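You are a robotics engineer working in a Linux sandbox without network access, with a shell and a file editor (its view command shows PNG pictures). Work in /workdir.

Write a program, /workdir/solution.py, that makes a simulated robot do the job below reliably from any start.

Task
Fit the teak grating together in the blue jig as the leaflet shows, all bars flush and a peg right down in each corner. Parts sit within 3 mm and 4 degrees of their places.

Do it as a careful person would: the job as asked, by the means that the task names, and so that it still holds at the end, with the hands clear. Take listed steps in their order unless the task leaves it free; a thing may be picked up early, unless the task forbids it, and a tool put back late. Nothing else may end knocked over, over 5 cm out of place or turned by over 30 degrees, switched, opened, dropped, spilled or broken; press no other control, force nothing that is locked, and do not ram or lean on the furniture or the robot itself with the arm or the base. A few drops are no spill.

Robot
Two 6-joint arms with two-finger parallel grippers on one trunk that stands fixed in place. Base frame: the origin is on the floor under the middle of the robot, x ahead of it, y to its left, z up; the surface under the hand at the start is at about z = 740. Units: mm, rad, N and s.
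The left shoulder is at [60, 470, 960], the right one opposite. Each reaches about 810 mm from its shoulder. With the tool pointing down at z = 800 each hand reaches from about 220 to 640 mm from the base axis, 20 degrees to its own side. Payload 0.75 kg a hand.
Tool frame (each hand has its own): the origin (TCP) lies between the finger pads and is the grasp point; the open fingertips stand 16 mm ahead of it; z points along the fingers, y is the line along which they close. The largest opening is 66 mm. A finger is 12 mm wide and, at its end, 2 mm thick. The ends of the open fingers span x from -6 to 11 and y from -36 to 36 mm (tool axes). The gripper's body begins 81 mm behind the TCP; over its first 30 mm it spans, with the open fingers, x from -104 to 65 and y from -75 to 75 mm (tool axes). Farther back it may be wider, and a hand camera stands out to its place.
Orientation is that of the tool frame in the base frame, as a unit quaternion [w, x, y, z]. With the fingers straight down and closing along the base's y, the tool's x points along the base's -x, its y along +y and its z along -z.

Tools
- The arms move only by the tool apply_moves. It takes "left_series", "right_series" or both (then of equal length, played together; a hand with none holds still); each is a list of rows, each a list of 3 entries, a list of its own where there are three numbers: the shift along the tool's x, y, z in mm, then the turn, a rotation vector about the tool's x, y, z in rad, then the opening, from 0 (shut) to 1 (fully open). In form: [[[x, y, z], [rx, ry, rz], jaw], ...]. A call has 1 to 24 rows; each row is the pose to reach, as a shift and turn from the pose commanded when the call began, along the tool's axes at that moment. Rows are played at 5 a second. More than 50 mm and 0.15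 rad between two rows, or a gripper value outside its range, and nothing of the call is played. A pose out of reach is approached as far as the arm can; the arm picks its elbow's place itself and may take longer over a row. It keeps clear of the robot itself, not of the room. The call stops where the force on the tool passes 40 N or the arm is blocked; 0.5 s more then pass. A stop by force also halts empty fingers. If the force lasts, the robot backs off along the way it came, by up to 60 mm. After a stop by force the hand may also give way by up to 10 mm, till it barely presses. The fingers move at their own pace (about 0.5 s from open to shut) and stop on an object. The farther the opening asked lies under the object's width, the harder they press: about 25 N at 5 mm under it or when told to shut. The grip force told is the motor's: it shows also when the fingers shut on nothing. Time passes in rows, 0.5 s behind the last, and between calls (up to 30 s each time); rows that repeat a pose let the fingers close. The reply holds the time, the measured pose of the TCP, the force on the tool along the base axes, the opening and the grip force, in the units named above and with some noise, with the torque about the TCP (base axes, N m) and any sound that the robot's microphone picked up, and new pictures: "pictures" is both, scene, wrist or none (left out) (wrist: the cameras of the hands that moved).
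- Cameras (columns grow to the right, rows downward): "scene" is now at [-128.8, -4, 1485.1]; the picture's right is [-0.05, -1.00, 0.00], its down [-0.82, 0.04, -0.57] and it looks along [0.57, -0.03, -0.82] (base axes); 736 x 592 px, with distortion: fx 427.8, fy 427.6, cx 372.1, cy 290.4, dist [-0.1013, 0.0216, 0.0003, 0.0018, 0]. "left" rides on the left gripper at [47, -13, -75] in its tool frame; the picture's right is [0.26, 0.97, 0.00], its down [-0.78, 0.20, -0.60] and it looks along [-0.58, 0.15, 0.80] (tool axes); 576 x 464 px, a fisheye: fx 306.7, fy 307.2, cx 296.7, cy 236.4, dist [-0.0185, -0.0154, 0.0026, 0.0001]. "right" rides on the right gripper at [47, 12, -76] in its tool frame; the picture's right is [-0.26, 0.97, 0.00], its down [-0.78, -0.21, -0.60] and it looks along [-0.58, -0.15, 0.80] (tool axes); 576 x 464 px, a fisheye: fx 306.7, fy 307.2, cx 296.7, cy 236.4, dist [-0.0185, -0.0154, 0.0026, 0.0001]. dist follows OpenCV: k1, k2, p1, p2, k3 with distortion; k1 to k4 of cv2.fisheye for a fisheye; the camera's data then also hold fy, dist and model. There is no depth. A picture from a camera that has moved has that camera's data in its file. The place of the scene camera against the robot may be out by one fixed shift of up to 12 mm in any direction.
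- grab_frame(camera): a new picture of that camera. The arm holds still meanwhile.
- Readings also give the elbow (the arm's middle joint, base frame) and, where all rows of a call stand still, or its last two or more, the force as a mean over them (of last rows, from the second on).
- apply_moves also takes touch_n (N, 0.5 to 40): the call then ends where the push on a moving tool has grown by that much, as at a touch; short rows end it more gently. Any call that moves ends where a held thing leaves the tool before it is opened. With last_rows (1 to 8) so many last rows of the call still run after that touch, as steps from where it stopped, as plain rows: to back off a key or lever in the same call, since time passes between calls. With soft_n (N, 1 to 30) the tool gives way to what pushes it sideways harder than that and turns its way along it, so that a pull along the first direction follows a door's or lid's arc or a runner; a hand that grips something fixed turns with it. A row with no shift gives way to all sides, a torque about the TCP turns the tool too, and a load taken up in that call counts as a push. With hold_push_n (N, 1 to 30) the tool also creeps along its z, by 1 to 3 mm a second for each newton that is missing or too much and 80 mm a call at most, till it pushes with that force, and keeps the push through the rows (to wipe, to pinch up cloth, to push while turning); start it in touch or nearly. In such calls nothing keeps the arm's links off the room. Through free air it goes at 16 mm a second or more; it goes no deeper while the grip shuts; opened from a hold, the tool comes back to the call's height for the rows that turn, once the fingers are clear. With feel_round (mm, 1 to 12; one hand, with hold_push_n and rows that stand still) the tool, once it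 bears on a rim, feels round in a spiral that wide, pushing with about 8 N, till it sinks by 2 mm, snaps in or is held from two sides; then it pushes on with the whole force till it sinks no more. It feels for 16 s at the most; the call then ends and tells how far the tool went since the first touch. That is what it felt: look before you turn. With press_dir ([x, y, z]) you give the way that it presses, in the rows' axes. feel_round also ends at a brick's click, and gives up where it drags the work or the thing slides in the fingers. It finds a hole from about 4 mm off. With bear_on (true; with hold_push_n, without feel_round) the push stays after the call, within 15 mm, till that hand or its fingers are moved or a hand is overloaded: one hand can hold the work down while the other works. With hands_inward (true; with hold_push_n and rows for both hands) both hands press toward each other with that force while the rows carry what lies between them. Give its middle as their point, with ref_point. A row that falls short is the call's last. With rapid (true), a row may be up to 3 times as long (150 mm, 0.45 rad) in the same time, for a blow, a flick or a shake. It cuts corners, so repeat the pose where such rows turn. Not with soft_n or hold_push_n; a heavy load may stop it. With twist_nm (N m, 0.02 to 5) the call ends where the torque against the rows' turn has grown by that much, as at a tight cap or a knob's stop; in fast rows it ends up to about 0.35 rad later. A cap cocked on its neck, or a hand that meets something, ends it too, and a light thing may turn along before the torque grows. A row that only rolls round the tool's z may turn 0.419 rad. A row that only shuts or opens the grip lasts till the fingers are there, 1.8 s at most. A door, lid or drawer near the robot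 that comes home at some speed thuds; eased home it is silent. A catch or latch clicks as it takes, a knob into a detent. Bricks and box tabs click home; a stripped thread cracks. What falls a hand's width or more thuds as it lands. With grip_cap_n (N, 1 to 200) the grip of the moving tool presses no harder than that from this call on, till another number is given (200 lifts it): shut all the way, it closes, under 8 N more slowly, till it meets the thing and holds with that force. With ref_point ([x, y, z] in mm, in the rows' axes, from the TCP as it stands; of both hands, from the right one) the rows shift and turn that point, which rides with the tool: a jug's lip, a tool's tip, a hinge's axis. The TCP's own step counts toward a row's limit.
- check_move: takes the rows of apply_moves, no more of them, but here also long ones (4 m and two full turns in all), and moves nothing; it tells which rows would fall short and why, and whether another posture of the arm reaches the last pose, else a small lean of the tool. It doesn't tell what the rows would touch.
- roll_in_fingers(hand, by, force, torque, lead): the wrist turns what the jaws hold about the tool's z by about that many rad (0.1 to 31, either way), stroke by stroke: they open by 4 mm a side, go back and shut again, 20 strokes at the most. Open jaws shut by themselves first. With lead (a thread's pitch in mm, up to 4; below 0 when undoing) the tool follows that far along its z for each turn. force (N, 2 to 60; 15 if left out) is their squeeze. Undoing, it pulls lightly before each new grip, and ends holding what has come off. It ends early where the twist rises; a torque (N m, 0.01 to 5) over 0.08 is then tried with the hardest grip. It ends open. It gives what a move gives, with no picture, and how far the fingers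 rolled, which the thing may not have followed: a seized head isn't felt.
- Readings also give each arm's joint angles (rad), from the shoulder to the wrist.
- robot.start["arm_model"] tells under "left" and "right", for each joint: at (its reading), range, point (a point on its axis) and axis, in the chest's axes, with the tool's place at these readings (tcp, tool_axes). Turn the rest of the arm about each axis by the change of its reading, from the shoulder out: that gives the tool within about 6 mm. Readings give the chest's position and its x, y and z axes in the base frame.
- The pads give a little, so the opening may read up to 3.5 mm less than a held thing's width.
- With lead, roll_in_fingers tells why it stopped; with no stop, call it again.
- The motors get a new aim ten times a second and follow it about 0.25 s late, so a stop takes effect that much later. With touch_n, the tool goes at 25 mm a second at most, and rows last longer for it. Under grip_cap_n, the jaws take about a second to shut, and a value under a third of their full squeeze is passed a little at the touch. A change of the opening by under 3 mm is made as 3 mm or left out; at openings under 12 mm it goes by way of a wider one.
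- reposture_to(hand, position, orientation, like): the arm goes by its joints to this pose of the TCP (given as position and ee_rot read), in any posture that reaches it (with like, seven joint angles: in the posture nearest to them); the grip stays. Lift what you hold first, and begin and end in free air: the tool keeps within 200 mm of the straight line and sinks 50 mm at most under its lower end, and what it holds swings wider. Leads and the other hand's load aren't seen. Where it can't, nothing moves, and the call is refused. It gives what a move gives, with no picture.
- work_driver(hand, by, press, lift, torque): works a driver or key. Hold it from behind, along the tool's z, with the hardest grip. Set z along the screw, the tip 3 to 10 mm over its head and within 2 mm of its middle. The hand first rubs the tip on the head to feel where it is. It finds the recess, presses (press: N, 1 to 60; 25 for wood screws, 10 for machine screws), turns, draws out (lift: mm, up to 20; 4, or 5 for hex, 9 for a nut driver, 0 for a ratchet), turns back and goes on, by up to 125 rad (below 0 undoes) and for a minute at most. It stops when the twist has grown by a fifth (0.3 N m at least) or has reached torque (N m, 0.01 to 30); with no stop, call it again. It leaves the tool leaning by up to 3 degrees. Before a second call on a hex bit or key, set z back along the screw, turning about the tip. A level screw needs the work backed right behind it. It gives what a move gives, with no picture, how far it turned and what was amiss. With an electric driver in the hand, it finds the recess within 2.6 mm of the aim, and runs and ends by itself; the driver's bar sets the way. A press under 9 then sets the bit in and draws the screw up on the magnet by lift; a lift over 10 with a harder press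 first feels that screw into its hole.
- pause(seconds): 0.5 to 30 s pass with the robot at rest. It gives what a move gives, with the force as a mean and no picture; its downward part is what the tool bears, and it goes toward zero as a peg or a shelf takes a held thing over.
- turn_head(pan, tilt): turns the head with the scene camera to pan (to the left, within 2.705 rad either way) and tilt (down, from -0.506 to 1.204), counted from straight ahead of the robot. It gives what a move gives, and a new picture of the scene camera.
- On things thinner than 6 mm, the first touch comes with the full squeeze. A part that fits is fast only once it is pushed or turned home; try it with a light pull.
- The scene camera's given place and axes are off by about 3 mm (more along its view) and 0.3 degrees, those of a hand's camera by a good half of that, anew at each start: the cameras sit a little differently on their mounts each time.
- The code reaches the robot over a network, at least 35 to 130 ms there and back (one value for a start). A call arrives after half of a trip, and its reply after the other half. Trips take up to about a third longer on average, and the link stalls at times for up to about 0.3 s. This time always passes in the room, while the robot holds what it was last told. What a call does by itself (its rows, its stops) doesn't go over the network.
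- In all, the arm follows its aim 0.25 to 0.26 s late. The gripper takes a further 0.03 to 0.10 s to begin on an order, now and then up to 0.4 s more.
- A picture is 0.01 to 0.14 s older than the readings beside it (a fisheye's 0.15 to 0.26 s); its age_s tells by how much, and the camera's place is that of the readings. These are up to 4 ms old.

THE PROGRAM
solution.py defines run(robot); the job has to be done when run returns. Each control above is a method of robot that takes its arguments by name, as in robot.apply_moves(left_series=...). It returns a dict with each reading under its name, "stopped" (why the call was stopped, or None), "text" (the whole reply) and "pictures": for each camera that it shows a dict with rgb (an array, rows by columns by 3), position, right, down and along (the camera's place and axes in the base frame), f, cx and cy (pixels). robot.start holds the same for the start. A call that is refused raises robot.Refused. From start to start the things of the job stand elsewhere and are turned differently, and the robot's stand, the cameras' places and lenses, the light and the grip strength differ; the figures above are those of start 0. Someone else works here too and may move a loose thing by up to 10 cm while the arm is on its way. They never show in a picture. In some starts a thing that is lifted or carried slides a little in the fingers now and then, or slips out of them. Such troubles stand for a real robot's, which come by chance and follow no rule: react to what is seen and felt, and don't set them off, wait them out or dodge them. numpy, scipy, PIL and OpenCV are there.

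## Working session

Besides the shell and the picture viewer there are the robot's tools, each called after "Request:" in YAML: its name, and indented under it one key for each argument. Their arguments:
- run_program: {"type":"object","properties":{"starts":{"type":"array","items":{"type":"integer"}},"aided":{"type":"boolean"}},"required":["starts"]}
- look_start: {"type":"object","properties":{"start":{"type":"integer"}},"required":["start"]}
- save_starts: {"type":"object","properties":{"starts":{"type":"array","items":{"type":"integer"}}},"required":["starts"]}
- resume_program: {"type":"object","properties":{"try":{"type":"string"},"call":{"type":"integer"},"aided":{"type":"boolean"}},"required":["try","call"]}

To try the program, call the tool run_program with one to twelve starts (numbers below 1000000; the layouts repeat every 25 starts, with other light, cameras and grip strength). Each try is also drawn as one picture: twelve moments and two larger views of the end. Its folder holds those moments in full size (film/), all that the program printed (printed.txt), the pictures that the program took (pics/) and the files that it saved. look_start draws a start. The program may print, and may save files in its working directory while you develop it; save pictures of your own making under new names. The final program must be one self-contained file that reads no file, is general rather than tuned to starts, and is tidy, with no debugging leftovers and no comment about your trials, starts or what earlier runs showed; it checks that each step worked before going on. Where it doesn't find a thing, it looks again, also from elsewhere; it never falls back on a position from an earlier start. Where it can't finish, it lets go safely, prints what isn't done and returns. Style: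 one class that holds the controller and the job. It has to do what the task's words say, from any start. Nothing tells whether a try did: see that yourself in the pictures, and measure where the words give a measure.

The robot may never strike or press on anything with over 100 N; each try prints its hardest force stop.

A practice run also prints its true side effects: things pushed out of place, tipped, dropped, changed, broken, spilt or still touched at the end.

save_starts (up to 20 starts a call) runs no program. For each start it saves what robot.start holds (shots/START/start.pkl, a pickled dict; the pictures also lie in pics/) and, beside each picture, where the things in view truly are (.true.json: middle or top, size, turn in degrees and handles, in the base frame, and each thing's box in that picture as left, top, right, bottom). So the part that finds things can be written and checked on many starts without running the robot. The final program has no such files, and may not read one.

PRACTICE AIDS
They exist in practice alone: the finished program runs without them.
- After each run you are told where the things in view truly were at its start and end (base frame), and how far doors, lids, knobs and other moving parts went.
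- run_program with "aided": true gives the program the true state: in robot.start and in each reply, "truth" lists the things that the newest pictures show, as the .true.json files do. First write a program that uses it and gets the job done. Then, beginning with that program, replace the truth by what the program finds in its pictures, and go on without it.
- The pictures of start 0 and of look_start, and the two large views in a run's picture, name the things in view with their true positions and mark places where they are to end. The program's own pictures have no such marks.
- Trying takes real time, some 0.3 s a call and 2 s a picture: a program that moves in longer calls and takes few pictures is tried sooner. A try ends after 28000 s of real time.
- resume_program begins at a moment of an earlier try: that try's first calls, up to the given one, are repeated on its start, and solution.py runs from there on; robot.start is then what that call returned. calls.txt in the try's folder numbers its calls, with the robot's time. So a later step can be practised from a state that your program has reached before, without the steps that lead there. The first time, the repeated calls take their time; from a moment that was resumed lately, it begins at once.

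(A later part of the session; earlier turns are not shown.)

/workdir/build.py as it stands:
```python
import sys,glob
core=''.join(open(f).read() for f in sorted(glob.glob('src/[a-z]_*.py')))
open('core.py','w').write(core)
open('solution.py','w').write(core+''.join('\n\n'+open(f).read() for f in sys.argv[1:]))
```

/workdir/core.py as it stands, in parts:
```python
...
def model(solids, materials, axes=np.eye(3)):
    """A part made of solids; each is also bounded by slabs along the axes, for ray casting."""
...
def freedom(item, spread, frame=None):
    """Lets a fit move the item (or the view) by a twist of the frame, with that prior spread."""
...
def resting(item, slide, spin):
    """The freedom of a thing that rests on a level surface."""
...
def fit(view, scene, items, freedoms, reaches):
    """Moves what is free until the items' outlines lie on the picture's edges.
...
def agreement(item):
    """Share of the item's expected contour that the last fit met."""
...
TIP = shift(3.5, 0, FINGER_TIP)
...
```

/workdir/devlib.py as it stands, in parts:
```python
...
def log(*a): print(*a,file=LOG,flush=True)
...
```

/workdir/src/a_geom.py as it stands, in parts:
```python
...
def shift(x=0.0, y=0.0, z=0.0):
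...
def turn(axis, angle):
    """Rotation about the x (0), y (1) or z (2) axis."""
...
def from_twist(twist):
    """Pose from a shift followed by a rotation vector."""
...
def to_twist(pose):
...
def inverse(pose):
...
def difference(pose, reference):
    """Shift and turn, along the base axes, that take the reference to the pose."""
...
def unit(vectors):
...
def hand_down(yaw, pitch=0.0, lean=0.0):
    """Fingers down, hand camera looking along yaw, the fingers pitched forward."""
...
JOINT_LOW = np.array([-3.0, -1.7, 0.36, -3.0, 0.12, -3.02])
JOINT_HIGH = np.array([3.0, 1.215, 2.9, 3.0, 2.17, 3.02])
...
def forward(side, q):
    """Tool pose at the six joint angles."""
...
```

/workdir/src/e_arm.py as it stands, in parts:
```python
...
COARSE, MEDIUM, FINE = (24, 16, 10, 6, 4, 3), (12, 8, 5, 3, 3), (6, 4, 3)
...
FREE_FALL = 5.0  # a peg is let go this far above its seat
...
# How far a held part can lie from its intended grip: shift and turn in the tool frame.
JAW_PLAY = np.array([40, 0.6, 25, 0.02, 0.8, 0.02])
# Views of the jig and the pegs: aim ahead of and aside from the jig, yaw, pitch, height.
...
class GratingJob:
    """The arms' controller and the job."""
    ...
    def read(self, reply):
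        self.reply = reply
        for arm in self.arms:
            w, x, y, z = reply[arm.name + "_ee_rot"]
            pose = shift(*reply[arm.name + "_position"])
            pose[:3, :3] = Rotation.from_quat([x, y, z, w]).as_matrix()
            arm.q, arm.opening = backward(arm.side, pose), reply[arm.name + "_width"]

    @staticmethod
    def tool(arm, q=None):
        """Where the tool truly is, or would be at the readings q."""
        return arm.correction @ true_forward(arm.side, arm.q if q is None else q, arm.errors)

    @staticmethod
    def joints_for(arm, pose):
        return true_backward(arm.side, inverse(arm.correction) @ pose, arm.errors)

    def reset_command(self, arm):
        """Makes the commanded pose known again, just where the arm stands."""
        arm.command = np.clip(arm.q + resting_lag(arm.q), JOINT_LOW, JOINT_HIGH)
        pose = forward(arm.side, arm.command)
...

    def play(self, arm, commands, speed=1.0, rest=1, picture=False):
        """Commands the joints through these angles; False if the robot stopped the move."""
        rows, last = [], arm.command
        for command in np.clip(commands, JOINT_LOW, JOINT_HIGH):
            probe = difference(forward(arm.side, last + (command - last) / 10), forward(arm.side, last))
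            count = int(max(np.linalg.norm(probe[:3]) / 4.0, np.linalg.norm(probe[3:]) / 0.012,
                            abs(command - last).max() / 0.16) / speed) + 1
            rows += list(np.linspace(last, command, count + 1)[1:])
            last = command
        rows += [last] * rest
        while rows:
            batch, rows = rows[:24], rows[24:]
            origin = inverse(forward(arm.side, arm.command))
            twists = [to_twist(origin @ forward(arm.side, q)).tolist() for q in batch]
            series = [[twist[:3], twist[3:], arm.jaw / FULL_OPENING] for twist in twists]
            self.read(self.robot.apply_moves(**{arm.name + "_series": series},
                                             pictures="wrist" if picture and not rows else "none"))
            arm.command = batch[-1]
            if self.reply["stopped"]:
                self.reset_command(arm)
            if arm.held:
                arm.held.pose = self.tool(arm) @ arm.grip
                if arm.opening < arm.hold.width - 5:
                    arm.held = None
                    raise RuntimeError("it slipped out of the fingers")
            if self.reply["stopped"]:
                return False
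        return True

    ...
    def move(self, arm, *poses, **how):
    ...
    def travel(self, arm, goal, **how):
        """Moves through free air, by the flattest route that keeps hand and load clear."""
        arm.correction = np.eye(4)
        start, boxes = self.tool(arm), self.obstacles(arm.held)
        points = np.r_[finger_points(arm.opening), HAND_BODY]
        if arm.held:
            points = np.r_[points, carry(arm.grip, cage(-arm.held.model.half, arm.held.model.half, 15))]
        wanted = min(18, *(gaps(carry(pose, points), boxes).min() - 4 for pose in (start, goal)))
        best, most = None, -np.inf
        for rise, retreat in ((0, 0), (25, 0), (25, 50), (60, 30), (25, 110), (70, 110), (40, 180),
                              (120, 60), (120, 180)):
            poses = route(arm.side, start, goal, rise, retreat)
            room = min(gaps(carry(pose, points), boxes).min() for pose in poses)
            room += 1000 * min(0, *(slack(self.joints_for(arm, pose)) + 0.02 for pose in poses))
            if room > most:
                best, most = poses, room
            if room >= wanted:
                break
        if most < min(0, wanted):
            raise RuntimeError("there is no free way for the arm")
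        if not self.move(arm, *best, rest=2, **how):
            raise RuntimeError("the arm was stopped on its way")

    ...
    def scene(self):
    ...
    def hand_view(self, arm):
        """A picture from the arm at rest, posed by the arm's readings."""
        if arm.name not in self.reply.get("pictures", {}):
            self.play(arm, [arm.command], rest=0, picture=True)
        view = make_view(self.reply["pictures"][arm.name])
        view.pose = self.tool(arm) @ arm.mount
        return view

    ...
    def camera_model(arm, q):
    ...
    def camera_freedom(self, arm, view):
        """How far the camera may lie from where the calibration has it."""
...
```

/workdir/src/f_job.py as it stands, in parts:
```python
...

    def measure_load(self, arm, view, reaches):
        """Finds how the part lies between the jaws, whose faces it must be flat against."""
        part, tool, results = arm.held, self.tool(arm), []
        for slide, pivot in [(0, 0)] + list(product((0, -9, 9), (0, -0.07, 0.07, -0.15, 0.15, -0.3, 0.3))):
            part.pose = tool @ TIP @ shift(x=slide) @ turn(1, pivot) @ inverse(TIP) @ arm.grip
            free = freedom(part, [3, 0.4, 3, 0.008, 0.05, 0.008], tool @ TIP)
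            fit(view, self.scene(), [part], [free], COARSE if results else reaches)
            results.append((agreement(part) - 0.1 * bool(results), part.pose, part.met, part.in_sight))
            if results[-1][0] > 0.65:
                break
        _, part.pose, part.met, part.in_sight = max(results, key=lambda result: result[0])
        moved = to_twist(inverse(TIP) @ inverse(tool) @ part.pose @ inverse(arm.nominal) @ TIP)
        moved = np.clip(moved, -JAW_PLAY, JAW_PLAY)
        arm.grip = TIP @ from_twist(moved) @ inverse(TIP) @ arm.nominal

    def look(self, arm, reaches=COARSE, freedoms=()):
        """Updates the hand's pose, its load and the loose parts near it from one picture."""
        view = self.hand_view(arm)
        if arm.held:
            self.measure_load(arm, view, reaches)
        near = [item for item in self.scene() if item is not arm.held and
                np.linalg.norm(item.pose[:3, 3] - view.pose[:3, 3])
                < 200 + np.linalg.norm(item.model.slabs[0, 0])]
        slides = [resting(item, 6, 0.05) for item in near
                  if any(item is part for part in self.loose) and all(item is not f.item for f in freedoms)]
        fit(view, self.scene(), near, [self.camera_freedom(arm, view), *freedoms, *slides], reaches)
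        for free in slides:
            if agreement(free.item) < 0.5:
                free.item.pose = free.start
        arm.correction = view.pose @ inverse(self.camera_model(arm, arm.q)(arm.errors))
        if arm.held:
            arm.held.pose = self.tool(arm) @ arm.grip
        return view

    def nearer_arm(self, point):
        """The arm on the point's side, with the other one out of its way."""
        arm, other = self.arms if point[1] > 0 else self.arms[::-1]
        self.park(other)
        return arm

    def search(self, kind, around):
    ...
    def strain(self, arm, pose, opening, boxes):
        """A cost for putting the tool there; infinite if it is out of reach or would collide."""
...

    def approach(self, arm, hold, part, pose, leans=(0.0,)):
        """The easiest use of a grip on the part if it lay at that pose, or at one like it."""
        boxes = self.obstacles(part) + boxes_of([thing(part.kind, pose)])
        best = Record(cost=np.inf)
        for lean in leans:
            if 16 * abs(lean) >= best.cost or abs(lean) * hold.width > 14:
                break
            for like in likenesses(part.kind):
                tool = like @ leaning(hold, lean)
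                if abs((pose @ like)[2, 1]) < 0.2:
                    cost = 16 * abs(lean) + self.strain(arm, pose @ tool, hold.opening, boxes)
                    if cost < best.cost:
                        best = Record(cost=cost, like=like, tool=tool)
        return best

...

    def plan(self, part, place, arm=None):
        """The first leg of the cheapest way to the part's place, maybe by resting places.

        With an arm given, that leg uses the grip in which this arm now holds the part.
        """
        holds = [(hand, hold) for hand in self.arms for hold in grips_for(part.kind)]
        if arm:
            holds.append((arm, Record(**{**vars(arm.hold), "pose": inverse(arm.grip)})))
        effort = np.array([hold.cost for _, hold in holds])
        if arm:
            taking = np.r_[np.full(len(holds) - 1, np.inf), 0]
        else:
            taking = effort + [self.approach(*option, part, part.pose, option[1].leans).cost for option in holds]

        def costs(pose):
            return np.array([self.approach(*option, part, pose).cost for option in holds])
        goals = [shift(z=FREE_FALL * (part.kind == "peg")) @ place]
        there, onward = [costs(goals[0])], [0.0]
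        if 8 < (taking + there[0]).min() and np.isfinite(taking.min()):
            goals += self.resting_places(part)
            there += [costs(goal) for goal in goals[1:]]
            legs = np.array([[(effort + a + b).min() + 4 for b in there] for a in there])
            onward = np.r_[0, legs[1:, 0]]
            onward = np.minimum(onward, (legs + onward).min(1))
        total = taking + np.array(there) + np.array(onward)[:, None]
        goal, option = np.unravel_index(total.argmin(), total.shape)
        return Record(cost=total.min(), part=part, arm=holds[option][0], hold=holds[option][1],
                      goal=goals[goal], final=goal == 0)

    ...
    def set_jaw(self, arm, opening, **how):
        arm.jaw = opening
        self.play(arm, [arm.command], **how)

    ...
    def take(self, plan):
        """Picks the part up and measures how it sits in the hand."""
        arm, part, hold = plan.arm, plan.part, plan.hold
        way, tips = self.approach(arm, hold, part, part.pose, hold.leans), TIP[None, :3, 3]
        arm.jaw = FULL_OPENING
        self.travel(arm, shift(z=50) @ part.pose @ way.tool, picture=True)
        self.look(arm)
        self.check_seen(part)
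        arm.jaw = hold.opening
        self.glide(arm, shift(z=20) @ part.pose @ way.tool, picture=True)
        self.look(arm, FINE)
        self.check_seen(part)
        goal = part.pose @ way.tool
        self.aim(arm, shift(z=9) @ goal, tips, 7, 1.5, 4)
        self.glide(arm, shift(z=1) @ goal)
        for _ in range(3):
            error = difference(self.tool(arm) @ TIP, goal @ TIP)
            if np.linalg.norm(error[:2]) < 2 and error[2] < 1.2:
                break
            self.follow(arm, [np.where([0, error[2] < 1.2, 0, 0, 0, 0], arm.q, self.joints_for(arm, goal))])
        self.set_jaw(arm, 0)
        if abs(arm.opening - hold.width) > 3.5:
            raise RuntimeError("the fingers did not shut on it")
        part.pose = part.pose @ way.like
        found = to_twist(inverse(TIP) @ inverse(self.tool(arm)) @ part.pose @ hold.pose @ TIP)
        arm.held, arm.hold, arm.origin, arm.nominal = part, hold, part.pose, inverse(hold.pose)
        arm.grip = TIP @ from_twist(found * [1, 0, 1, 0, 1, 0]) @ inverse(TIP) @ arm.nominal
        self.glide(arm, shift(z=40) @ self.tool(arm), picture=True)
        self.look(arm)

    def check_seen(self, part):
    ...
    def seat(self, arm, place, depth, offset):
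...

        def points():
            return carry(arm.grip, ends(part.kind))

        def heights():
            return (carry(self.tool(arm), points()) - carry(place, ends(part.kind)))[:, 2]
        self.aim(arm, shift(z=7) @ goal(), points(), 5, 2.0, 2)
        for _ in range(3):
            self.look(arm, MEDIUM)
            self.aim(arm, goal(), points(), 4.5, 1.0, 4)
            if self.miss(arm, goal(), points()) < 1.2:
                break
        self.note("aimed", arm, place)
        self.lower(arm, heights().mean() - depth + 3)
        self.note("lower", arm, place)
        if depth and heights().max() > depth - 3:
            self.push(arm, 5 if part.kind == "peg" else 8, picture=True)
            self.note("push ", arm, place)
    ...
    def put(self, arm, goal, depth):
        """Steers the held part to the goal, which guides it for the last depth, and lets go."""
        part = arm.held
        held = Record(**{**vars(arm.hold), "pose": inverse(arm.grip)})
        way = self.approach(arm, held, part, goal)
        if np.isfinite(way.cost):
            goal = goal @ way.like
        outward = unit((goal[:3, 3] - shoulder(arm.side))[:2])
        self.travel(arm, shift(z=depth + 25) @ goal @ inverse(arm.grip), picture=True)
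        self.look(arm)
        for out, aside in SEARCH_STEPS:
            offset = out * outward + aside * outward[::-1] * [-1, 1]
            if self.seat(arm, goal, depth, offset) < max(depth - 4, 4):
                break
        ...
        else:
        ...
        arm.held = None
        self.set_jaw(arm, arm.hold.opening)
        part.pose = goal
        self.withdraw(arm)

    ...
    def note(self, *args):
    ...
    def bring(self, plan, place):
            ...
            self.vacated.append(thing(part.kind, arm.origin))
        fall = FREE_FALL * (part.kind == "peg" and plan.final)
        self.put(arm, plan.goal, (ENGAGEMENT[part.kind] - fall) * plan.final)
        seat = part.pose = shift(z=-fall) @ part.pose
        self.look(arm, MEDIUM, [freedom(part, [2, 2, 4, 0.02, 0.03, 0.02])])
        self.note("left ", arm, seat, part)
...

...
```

View /workdir/v/m1.jpg

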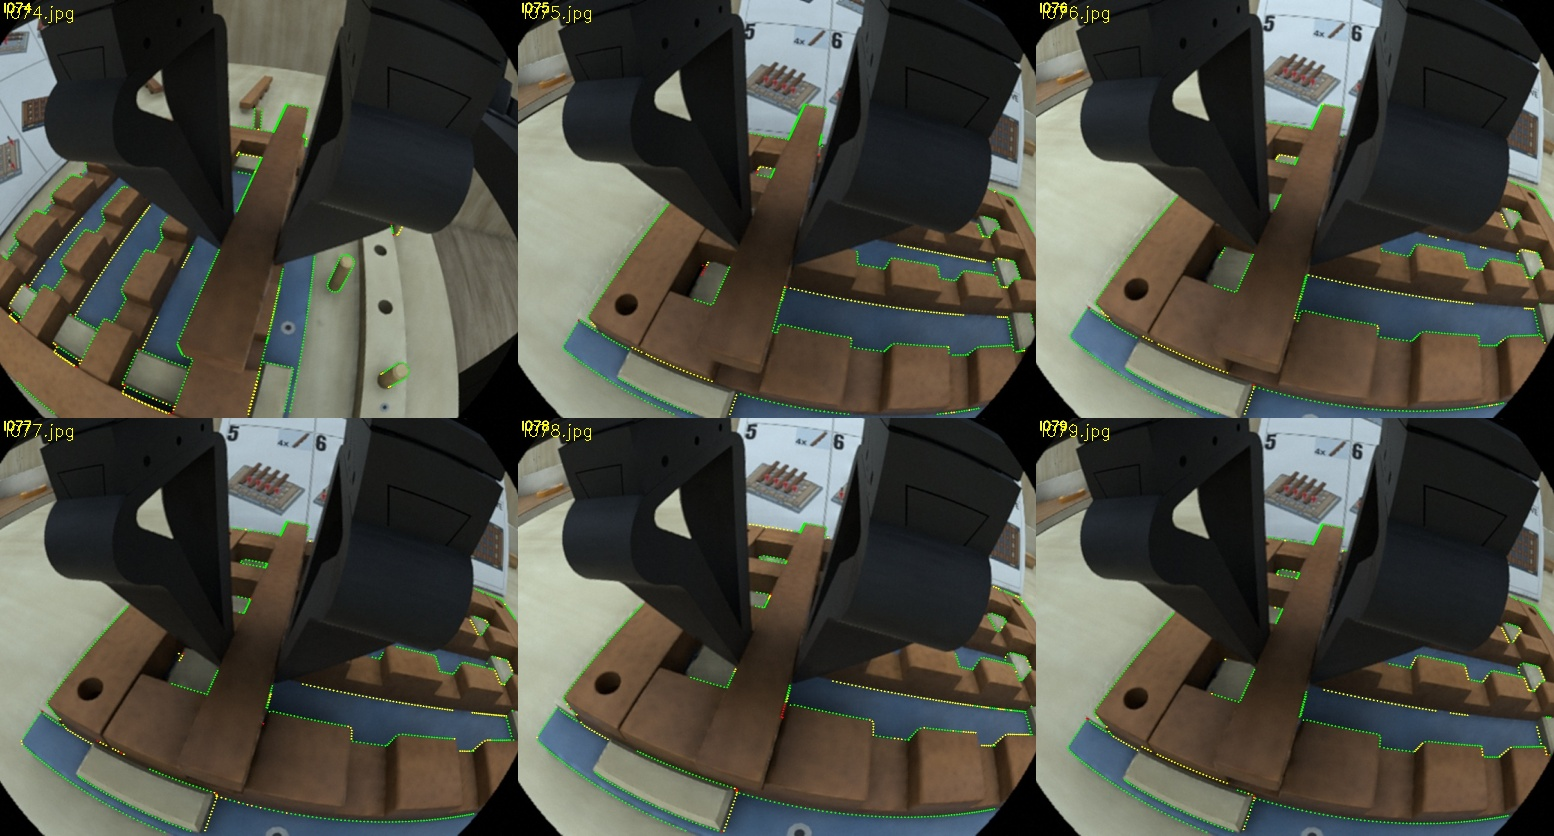

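```bash
cd /workdir && cat > dev4.py <<'E'
def run(robot):
    J=GratingJob(robot); arm=J.arms[0]; J.reset_command(arm)
    P=shift(520,120,850)@hand_down(-0.3,0.25)
    J.travel(arm,P)
    def show(tag):
        log(f"{tag:8s} t{J.reply['time_s']:.1f}",(arm.q-q0)*1000,difference(forward(1,arm.q),forward(1,q0))[:3])
    for z,rest in ((14,1),(0,1),(14,4),(0,4)):
        q0=arm.q; J.move(arm,shift(z=z)@P,rest=rest); show(f'move{z},{rest}'); q0=arm.q
        for k in range(2): J.read(robot.pause(seconds=0.5)); show('pause')
        for k in range(3): J.play(arm,[arm.command],rest=0); show('still1')
        for k in range(2): J.play(arm,[arm.command],rest=5); show('still6')
        J.read(robot.pause(seconds=2)); show('pause2')
E
python build.py devlib.py dev4.py
```

```text
(no output)
```

Request:
run_program:
  starts: [0]

```text
start 0: the program ran to its end; ended at 52 s after 38 calls; force stops 0; side effects: none; picture: runs/018_start0/film.png
truly, at the start (base frame, mm): long frame rail middle [544.0, 458.0, 750.0], turned 178.0 degrees; long bearer middle [620.0, 349.0, 750.0], turned 20.0 degrees; long bearer middle [367.0, 254.0, 750.0], turned 80.0 degrees; long frame rail middle [566.0, 219.0, 750.0], turned 5.0 degrees; short frame rail middle [406.0, -381.0, 750.0], turned -91.0 degrees; cross slat middle [330.0, -278.0, 750.0], turned -89.0 degrees; cross slat middle [462.0, -420.0, 750.0], turned -93.0 degrees; cross slat middle [514.0, -415.0, 750.0], turned -90.0 degrees; cross slat middle [752.0, -430.0, 750.0], turned -46.0 degrees; short frame rail middle [573.0, -386.0, 750.0], turned -85.0 degrees; oak peg middle [348.0, 15.0, 755.0], turned -90.0 degrees; oak peg middle [381.0, -53.0, 755.0], turned -30.0 degrees; oak peg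 middle [326.0, -124.0, 755.0], turned 51.0 degrees; oak peg middle [486.0, -279.0, 755.0], turned 47.0 degrees
truly, at the end (base frame, mm): long frame rail middle [544.0, 458.0, 750.0], turned 178.0 degrees; long bearer middle [620.0, 349.0, 750.0], turned 20.0 degrees; long bearer middle [367.0, 254.0, 750.0], turned 80.0 degrees; long frame rail middle [566.0, 219.0, 750.0], turned 5.0 degrees; short frame rail middle [406.0, -381.0, 750.0], turned -91.0 degrees; cross slat middle [330.0, -278.0, 750.0], turned -89.0 degrees; cross slat middle [462.0, -420.0, 750.0], turned -93.0 degrees; cross slat middle [514.0, -415.0, 750.0], turned -90.0 degrees; cross slat middle [752.0, -430.0, 750.0], turned -46.0 degrees; short frame rail middle [573.0, -386.0, 750.0], turned -85.0 degrees; oak peg middle [348.0, 15.0, 755.0], turned -90.0 degrees; oak peg middle [381.0, -53.0, 755.0], turned -30.0 degrees; oak peg middle [326.0, -124.0, 755.0], turned 51.0 degrees; oak peg middle [486.0, -279.0, 755.0], turned 47.0 degrees; grating leaflet middle [776.0, -81.0, 873.0], turned -83.0 degrees
```

```bash
cd /workdir && cat runs/018_start0/log.txt
```

```text
move14,1 t5.5 [ -1.  -15.5  -3.4   2.6  27.5  -4.4] [-1.9  2.1  8.8]
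pause    t6.6 [ 0.1 -0.  -2.1 -1.1  0.4  0.4] [ 0.5 -0.2  0.7]
pause    t7.6 [ 0.2  0.  -4.3 -1.1  2.6  0.3] [ 0.6 -0.4  1.3]
still1   t8.4 [-0.  -1.8 -1.9 -0.4 -0.7  0. ] [ 0.7 -0.5  1.7]
still1   t9.1 [-0.5 -1.2 -4.8 -0.1  1.5 -0.8] [ 1.1 -0.5  2.2]
still1   t9.9 [-0.1 -2.3 -3.8 -1.4 -0.   0.2] [ 1.2 -0.6  2.6]
still6   t11.6 [ 1.  -4.  -3.9 -2.9  0.1  1.8] [ 1.1 -1.   3.6]
still6   t13.4 [-0.4 -4.1 -6.4 -0.7  1.6  1.3] [ 1.7 -0.9  4.4]
pause2   t15.9 [-0.1 -5.1 -8.  -1.9  2.6  1.9] [ 2.  -1.1  5.5]
move0,1  t17.1 [ -1.5  16.   23.6  -1.6 -47.   -0.8] [  1.    0.  -14.9]
pause    t18.1 [-0.2 -0.1  2.  -0.1 -1.9  0. ] [-0.1  0.2 -0.5]
pause    t19.2 [-0.1 -0.3  4.1 -0.2 -3.8  0.4] [-0.3  0.3 -1. ]
still1   t19.9 [-0.6  0.8  2.3  1.2 -1.5 -0.9] [-0.3  0.4 -1.2]
still1   t20.7 [-0.6  0.7  3.6  1.2 -2.7 -0.8] [-0.4  0.5 -1.5]
still1   t21.5 [-1.2  0.9  3.5  1.3 -2.9 -1.4] [-0.2  0.7 -1.6]
still6   t23.2 [-0.3  3.4  1.  -1.6  1.1  0.5] [-0.4  0.9 -2.3]
still6   t25.0 [-0.6  3.4  2.3 -1.6 -0.3  0.4] [-0.4  1.1 -2.7]
pause2   t27.5 [-2.3  3.8  3.1  2.  -1.  -2.8] [-0.3  1.5 -3.2]
move14,4 t29.3 [  4.1 -10.7 -27.5   2.1  45.3  -6.8] [-1.2 -1.9 13.2]
pause    t30.4 [ 0.5 -1.   0.4 -1.3 -1.   1.1] [ 0.1 -0.2  0.5]
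pause    t31.4 [ 0.3 -1.5 -0.3 -1.2  0.2  0.7] [ 0.2 -0.1  1. ]
still1   t32.1 [ 0.  -3.4  2.1 -0.5 -3.1  0.3] [ 0.3 -0.2  1.4]
still1   t32.9 [ 0.6 -3.  -0.4 -0.5 -1.   0.7] [ 0.3 -0.6  1.9]
still1   t33.7 [ 0.8 -3.1 -1.2 -0.5 -0.   0.8] [ 0.3 -0.7  2.2]
still6   t35.4 [-0.3 -2.8 -3.8  1.8  1.1 -1.4] [ 0.8 -0.8  2.8]
still6   t37.2 [ 0.2 -4.3 -2.4  0.5 -0.4 -0.3] [ 0.8 -0.9  3.3]
pause2   t39.7 [ 0.3 -5.4 -3.2 -0.7 -0.2  0.2] [ 1.1 -1.   4.2]
move0,4  t41.5 [ -0.2  18.9  20.8  -7.9 -41.5  13.1] [  0.8   0.6 -15.8]
pause    t42.5 [-0.   0.1  1.5 -0.1 -1.7  0.2] [-0.1  0.1 -0.5]
pause    t43.6 [ 0.7 -0.4  4.2 -2.4 -2.6  2. ] [-0.5  0.4 -1. ]
still1   t44.3 [ 0.4  0.8  2.6 -1.  -0.6  1. ] [-0.6  0.4 -1.3]
still1   t45.1 [ 0.3  0.9  3.3 -1.  -1.3  1. ] [-0.6  0.5 -1.5]
still1   t45.9 [-0.1  1.6  3.  -1.  -1.8  0.6] [-0.4  0.6 -1.8]
still6   t47.6 [-0.5  2.5  2.7  0.7 -0.9 -2.5] [-0.6  0.7 -2.3]
still6   t49.5 [-0.7  2.5  4.8  0.6 -3.  -2.4] [-0.7  0.9 -2.9]
pause2   t52.1 [ 0.3  2.6  6.6 -1.8 -3.7 -0.3] [-1.1  1.  -3.5]
```

```bash
cd /workdir
python - <<'E'
p='src/e_arm.py'; s=open(p).read()
s=s.replace("def play(self, arm, commands, speed=1.0, rest=1, picture=False):","def play(self, arm, commands, picture=False):")
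s=s.replace("abs(command - last).max() / 0.16) / speed) + 1","abs(command - last).max() / 0.16)) + 1")
s=s.replace("rows += [last] * rest","rows += [last] * (3 if picture else 1)")
s=s.replace("self.play(arm, [arm.command], rest=0, picture=True)","self.play(arm, [], picture=True)")
s=s.replace("for command in np.clip(commands, JOINT_LOW, JOINT_HIGH):","for command in (np.clip(q, JOINT_LOW, JOINT_HIGH) for q in commands):")
s=s.replace("self.move(arm, *best, rest=2, **how)","self.move(arm, *best, **how)")
open(p,'w').write(s)

p='src/f_job.py'; s=open(p).read()
a=s.index('    def measure_load('); b=s.index('    def nearer_arm(')
s=s[:a]+'''    def measure_load(self, arm, view, reaches):
        """Finds how the part lies between the jaws, whose faces it must be flat against."""
        part, tool, results = arm.held, self.tool(arm), []
        for slide, pivot in [(0, 0)] + list(product((0, -9, 9), (0, -0.07, 0.07, -0.15, 0.15, -0.3, 0.3))):
            part.pose = tool @ TIP @ shift(x=slide) @ turn(1, pivot) @ inverse(TIP) @ arm.grip
            free = freedom(part, GRIP_SPREAD * (0.25 if arm.measured and not results else 1), tool @ TIP)
            fit(view, self.scene(), [part], [free], COARSE if results else reaches)
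            results.append((agreement(part) - 0.1 * bool(results), part.pose, part.met, part.in_sight))
            if results[-1][0] > 0.7 or part.in_sight < 12 and len(results) == 1:
                break
        _, part.pose, part.met, part.in_sight = max(results, key=lambda result: result[0])
        moved = to_twist(inverse(TIP) @ inverse(tool) @ part.pose @ inverse(arm.nominal) @ TIP)
        arm.grip = TIP @ from_twist(np.clip(moved, -JAW_PLAY, JAW_PLAY)) @ inverse(TIP) @ arm.nominal
        arm.measured = agreement(part) > 0.7

    def look(self, arm, reaches=COARSE):
        """Updates the hand's pose, its load and the loose parts near it from one picture."""
        view = self.hand_view(arm)
        if arm.held:
            self.measure_load(arm, view, reaches)
        near = [item for item in self.scene() if item is not arm.held and
                np.linalg.norm(item.pose[:3, 3] - view.pose[:3, 3])
                < 200 + np.linalg.norm(item.model.slabs[0, 0])]
        loose = [item for item in near if any(item is part for part in self.loose)]
        calibrated, best = self.camera_model(arm, arm.q)(arm.errors), None
        poses = [item.pose for item in loose]
        for start, steps in ((view.pose, reaches), (calibrated, COARSE), (calibrated, MEDIUM), (view.pose, FINE)):
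            view.pose = start
            for item, pose in zip(loose, poses):
                item.pose = pose
            if arm.held:
                arm.held.pose = start @ inverse(arm.mount) @ arm.grip
            fit(view, self.scene(), near, [self.camera_freedom(arm, view)]
                + [resting(item, 6, 0.05) for item in loose], steps)
            share = sum(item.met for item in near) / (1 + sum(item.in_sight for item in near))
            if not best or share > best[0]:
                best = share, view.pose, [dict(vars(item)) for item in near]
            if share > 0.7:
                break
        share, view.pose, states = best
        for item, state in zip(near, states):
            vars(item).update(state)
        for item, pose in zip(loose, poses):
            if agreement(item) < 0.45:
                item.pose = pose
        if share > 0.4:
            arm.correction = view.pose @ inverse(calibrated)
        view.pose = self.tool(arm) @ arm.mount
        if arm.held:
            arm.held.pose = self.tool(arm) @ arm.grip
        return view

'''+s[b:]
s=s.replace('''    def approach(self, arm, hold, part, pose, leans=(0.0,)):''','''    def approach(self, arm, hold, part, pose, leans=(0.0,), opening=None):''')
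s=s.replace("self.strain(arm, pose @ tool, hold.opening, boxes)","self.strain(arm, pose @ tool, opening or hold.opening, boxes)")
s=s.replace('''        def costs(pose):
            return np.array([self.approach(*option, part, pose).cost for option in holds])
        goals = [shift(z=FREE_FALL * (part.kind == "peg")) @ place]
        there, onward = [costs(goals[0])], [0.0]
''','''        def costs(pose, snug=False):
            return np.array([self.approach(hand, hold, part, pose, opening=snug and hold.width + 5).cost
                             for hand, hold in holds])
        goals = [shift(z=FREE_FALL * (part.kind == "peg")) @ place]
        there, onward = [costs(goals[0], snug=True)], [0.0]
''')
s=s.replace("holds.append((arm, Record(**{**vars(arm.hold), \"pose\": inverse(arm.grip)})))","holds.append((arm, self.present_hold(arm)))")
s=s.replace('''    def plan(self,''','''    @staticmethod
    def present_hold(arm):
        return Record(**{**vars(arm.hold), "pose": inverse(arm.grip)})

    def plan(self,''')
s=s.replace("        arm.grip = TIP @ from_twist(found","        arm.measured = False\n        arm.grip = TIP @ from_twist(found")
a=s.index('        held = Record(**{**vars(arm.hold), "pose": inverse(arm.grip)})\n        way'); b=s.index('        outward = unit((goal')
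s=s[:a]+'''        for opening in (arm.hold.opening, arm.hold.width + 5):
            way = self.approach(arm, self.present_hold(arm), part, goal, opening=opening)
            if np.isfinite(way.cost):
                goal = goal @ way.like
                break
'''+s[b:]
s=s.replace("        self.set_jaw(arm, arm.hold.opening)\n","        self.set_jaw(arm, opening)\n")
s=s.replace('''        self.travel(arm, shift(z=depth + 25) @ goal @ inverse(arm.grip), picture=True)
        self.look(arm)''','''        self.travel(arm, shift(z=depth + 25) @ goal @ inverse(arm.grip), picture=True)
        arm.measured = False
        self.look(arm)''')
s=s.replace('''        self.look(arm, MEDIUM)
        self.note("down "''','''        arm.measured = False
        self.look(arm, MEDIUM)
        self.note("down "''')
s=s.replace('''        fall = FREE_FALL * (part''','''        plan = self.plan(part, place, arm)
        if not np.isfinite(plan.cost):
            raise RuntimeError("it sits badly in the hand")
        fall = FREE_FALL * (part''')
s=s.replace("self.look(arm, MEDIUM, [freedom(part, [2, 2, 4, 0.02, 0.03, 0.02])])","self.look(arm, MEDIUM)")
s=s.replace("self.play(arm, [arm.command], **how)","self.play(arm, [arm.command], **how)")
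s=s.replace("        self.check_seen(part)\n        part.pose = seat\n","        self.check_seen(part)\n        if plan.final:\n            part.pose = seat\n")
open(p,'w').write(s)
p='src/e_arm.py'; s=open(p).read()
s=s.replace("JAW_PLAY =","GRIP_SPREAD = np.array([3, 0.4, 3, 0.008, 0.05, 0.008])\nJAW_PLAY =")
open(p,'w').write(s)
E
python build.py devlib.py devrun.py
```

```text
(no output)
```

Request:
run_program:
  starts: [0,1]

```text
start 0: the program ran to its end; ended at 326 s after 133 calls; force stops 0; side effects: none; picture: runs/019_start0/film.png
truly, at the start (base frame, mm): long frame rail middle [544.0, 458.0, 750.0], turned 178.0 degrees; long bearer middle [620.0, 349.0, 750.0], turned 20.0 degrees; long bearer middle [367.0, 254.0, 750.0], turned 80.0 degrees; long frame rail middle [566.0, 219.0, 750.0], turned 5.0 degrees; short frame rail middle [406.0, -381.0, 750.0], turned -91.0 degrees; cross slat middle [330.0, -278.0, 750.0], turned -89.0 degrees; cross slat middle [462.0, -420.0, 750.0], turned -93.0 degrees; cross slat middle [514.0, -415.0, 750.0], turned -90.0 degrees; cross slat middle [752.0, -430.0, 750.0], turned -46.0 degrees; short frame rail middle [573.0, -386.0, 750.0], turned -85.0 degrees; oak peg middle [348.0, 15.0, 755.0], turned -90.0 degrees; oak peg middle [381.0, -53.0, 755.0], turned -30.0 degrees; oak peg middle [326.0, -124.0, 755.0], turned 51.0 degrees; oak peg middle [486.0, -279.0, 755.0], turned 47.0 degrees
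truly, at the end (base frame, mm): long frame rail middle [596.0, -60.0, 762.0], turned 90.0 degrees; long bearer middle [622.0, 332.0, 749.0], turned 23.0 degrees; long bearer middle [367.0, 254.0, 750.0], turned 80.0 degrees; long frame rail middle [434.0, -60.0, 762.0], turned -90.0 degrees; short frame rail middle [406.0, -381.0, 750.0], turned -91.0 degrees; cross slat middle [330.0, -278.0, 750.0], turned -89.0 degrees; cross slat middle [462.0, -420.0, 750.0], turned -93.0 degrees; cross slat middle [514.0, -415.0, 750.0], turned -90.0 degrees; cross slat middle [752.0, -430.0, 750.0], turned -46.0 degrees; short frame rail middle [573.0, -386.0, 750.0], turned -85.0 degrees; oak peg middle [348.0, 15.0, 755.0], turned -90.0 degrees; oak peg middle [381.0, -53.0, 755.0], turned -30.0 degrees; oak peg middle [326.0, -124.0, 755.0], turned 51.0 degrees; oak peg middle [486.0, -279.0, 755.0], turned 47.0 degrees; brad box middle [940.0, 460.0, 757.0], turned -84.0 degrees; grating leaflet middle [776.0, -81.0, 873.0], turned -83.0 degrees
long bearer: it slipped out of the fingers; looking again
long bearer: it is not where it was; looking again
long bearer: it is not where it was; looking again
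long bearer: it is not where it was; looking again
long bearer: it is not where it was; looking again
gave up

start 1: the program ran to its end; ended at 837 s after 388 calls; force stops 0; side effects: none; picture: runs/019_start1/film.png
truly, at the start (base frame, mm): long frame rail middle [448.0, 233.0, 750.0], turned 1.0 degrees; long bearer middle [495.0, 97.0, 750.0], turned 4.0 degrees; long bearer middle [525.0, 356.0, 750.0], turned 32.0 degrees; long frame rail middle [445.0, 177.0, 750.0], turned -2.0 degrees; short frame rail middle [379.0, -463.0, 750.0], turned -96.0 degrees; cross slat middle [277.0, -472.0, 750.0], turned -80.0 degrees; cross slat middle [464.0, -442.0, 750.0], turned 75.0 degrees; cross slat middle [626.0, -448.0, 750.0], turned -88.0 degrees; cross slat middle [577.0, -469.0, 750.0], turned 85.0 degrees; short frame rail middle [685.0, -346.0, 750.0], turned 97.0 degrees; oak peg middle [283.0, 28.0, 755.0], turned 175.0 degrees; oak peg middle [334.0, -57.0, 745.0], turned -90.0 degrees; oak peg middle [258.0, -52.0, 755.0], turned 150.0 degrees; oak peg middle [324.0, -239.0, 755.0], turned -44.0 degrees
truly, at the end (base frame, mm): long frame rail middle [546.0, -110.0, 762.0], turned -90.0 degrees; long bearer middle [490.0, -110.0, 762.0], turned -90.0 degrees; long bearer middle [440.0, -110.0, 762.0], turned -90.0 degrees; long frame rail middle [384.0, -110.0, 762.0], turned -90.0 degrees; short frame rail middle [465.0, 21.0, 762.0], turned 180.0 degrees; cross slat middle [465.0, -185.0, 762.0], turned -180.0 degrees; cross slat middle [465.0, -35.0, 762.0], turned 0.0 degrees; cross slat middle [465.0, -135.0, 762.0], turned 0.0 degrees; cross slat middle [465.0, -85.0, 762.0], turned 0.0 degrees; short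 frame rail middle [464.0, -241.0, 762.0], turned 0.0 degrees; oak peg middle [384.0, -242.0, 767.0], turned -146.0 degrees; oak peg middle [546.0, 21.0, 767.0], turned 180.0 degrees; oak peg middle [384.0, 21.0, 767.0], turned -84.0 degrees
```

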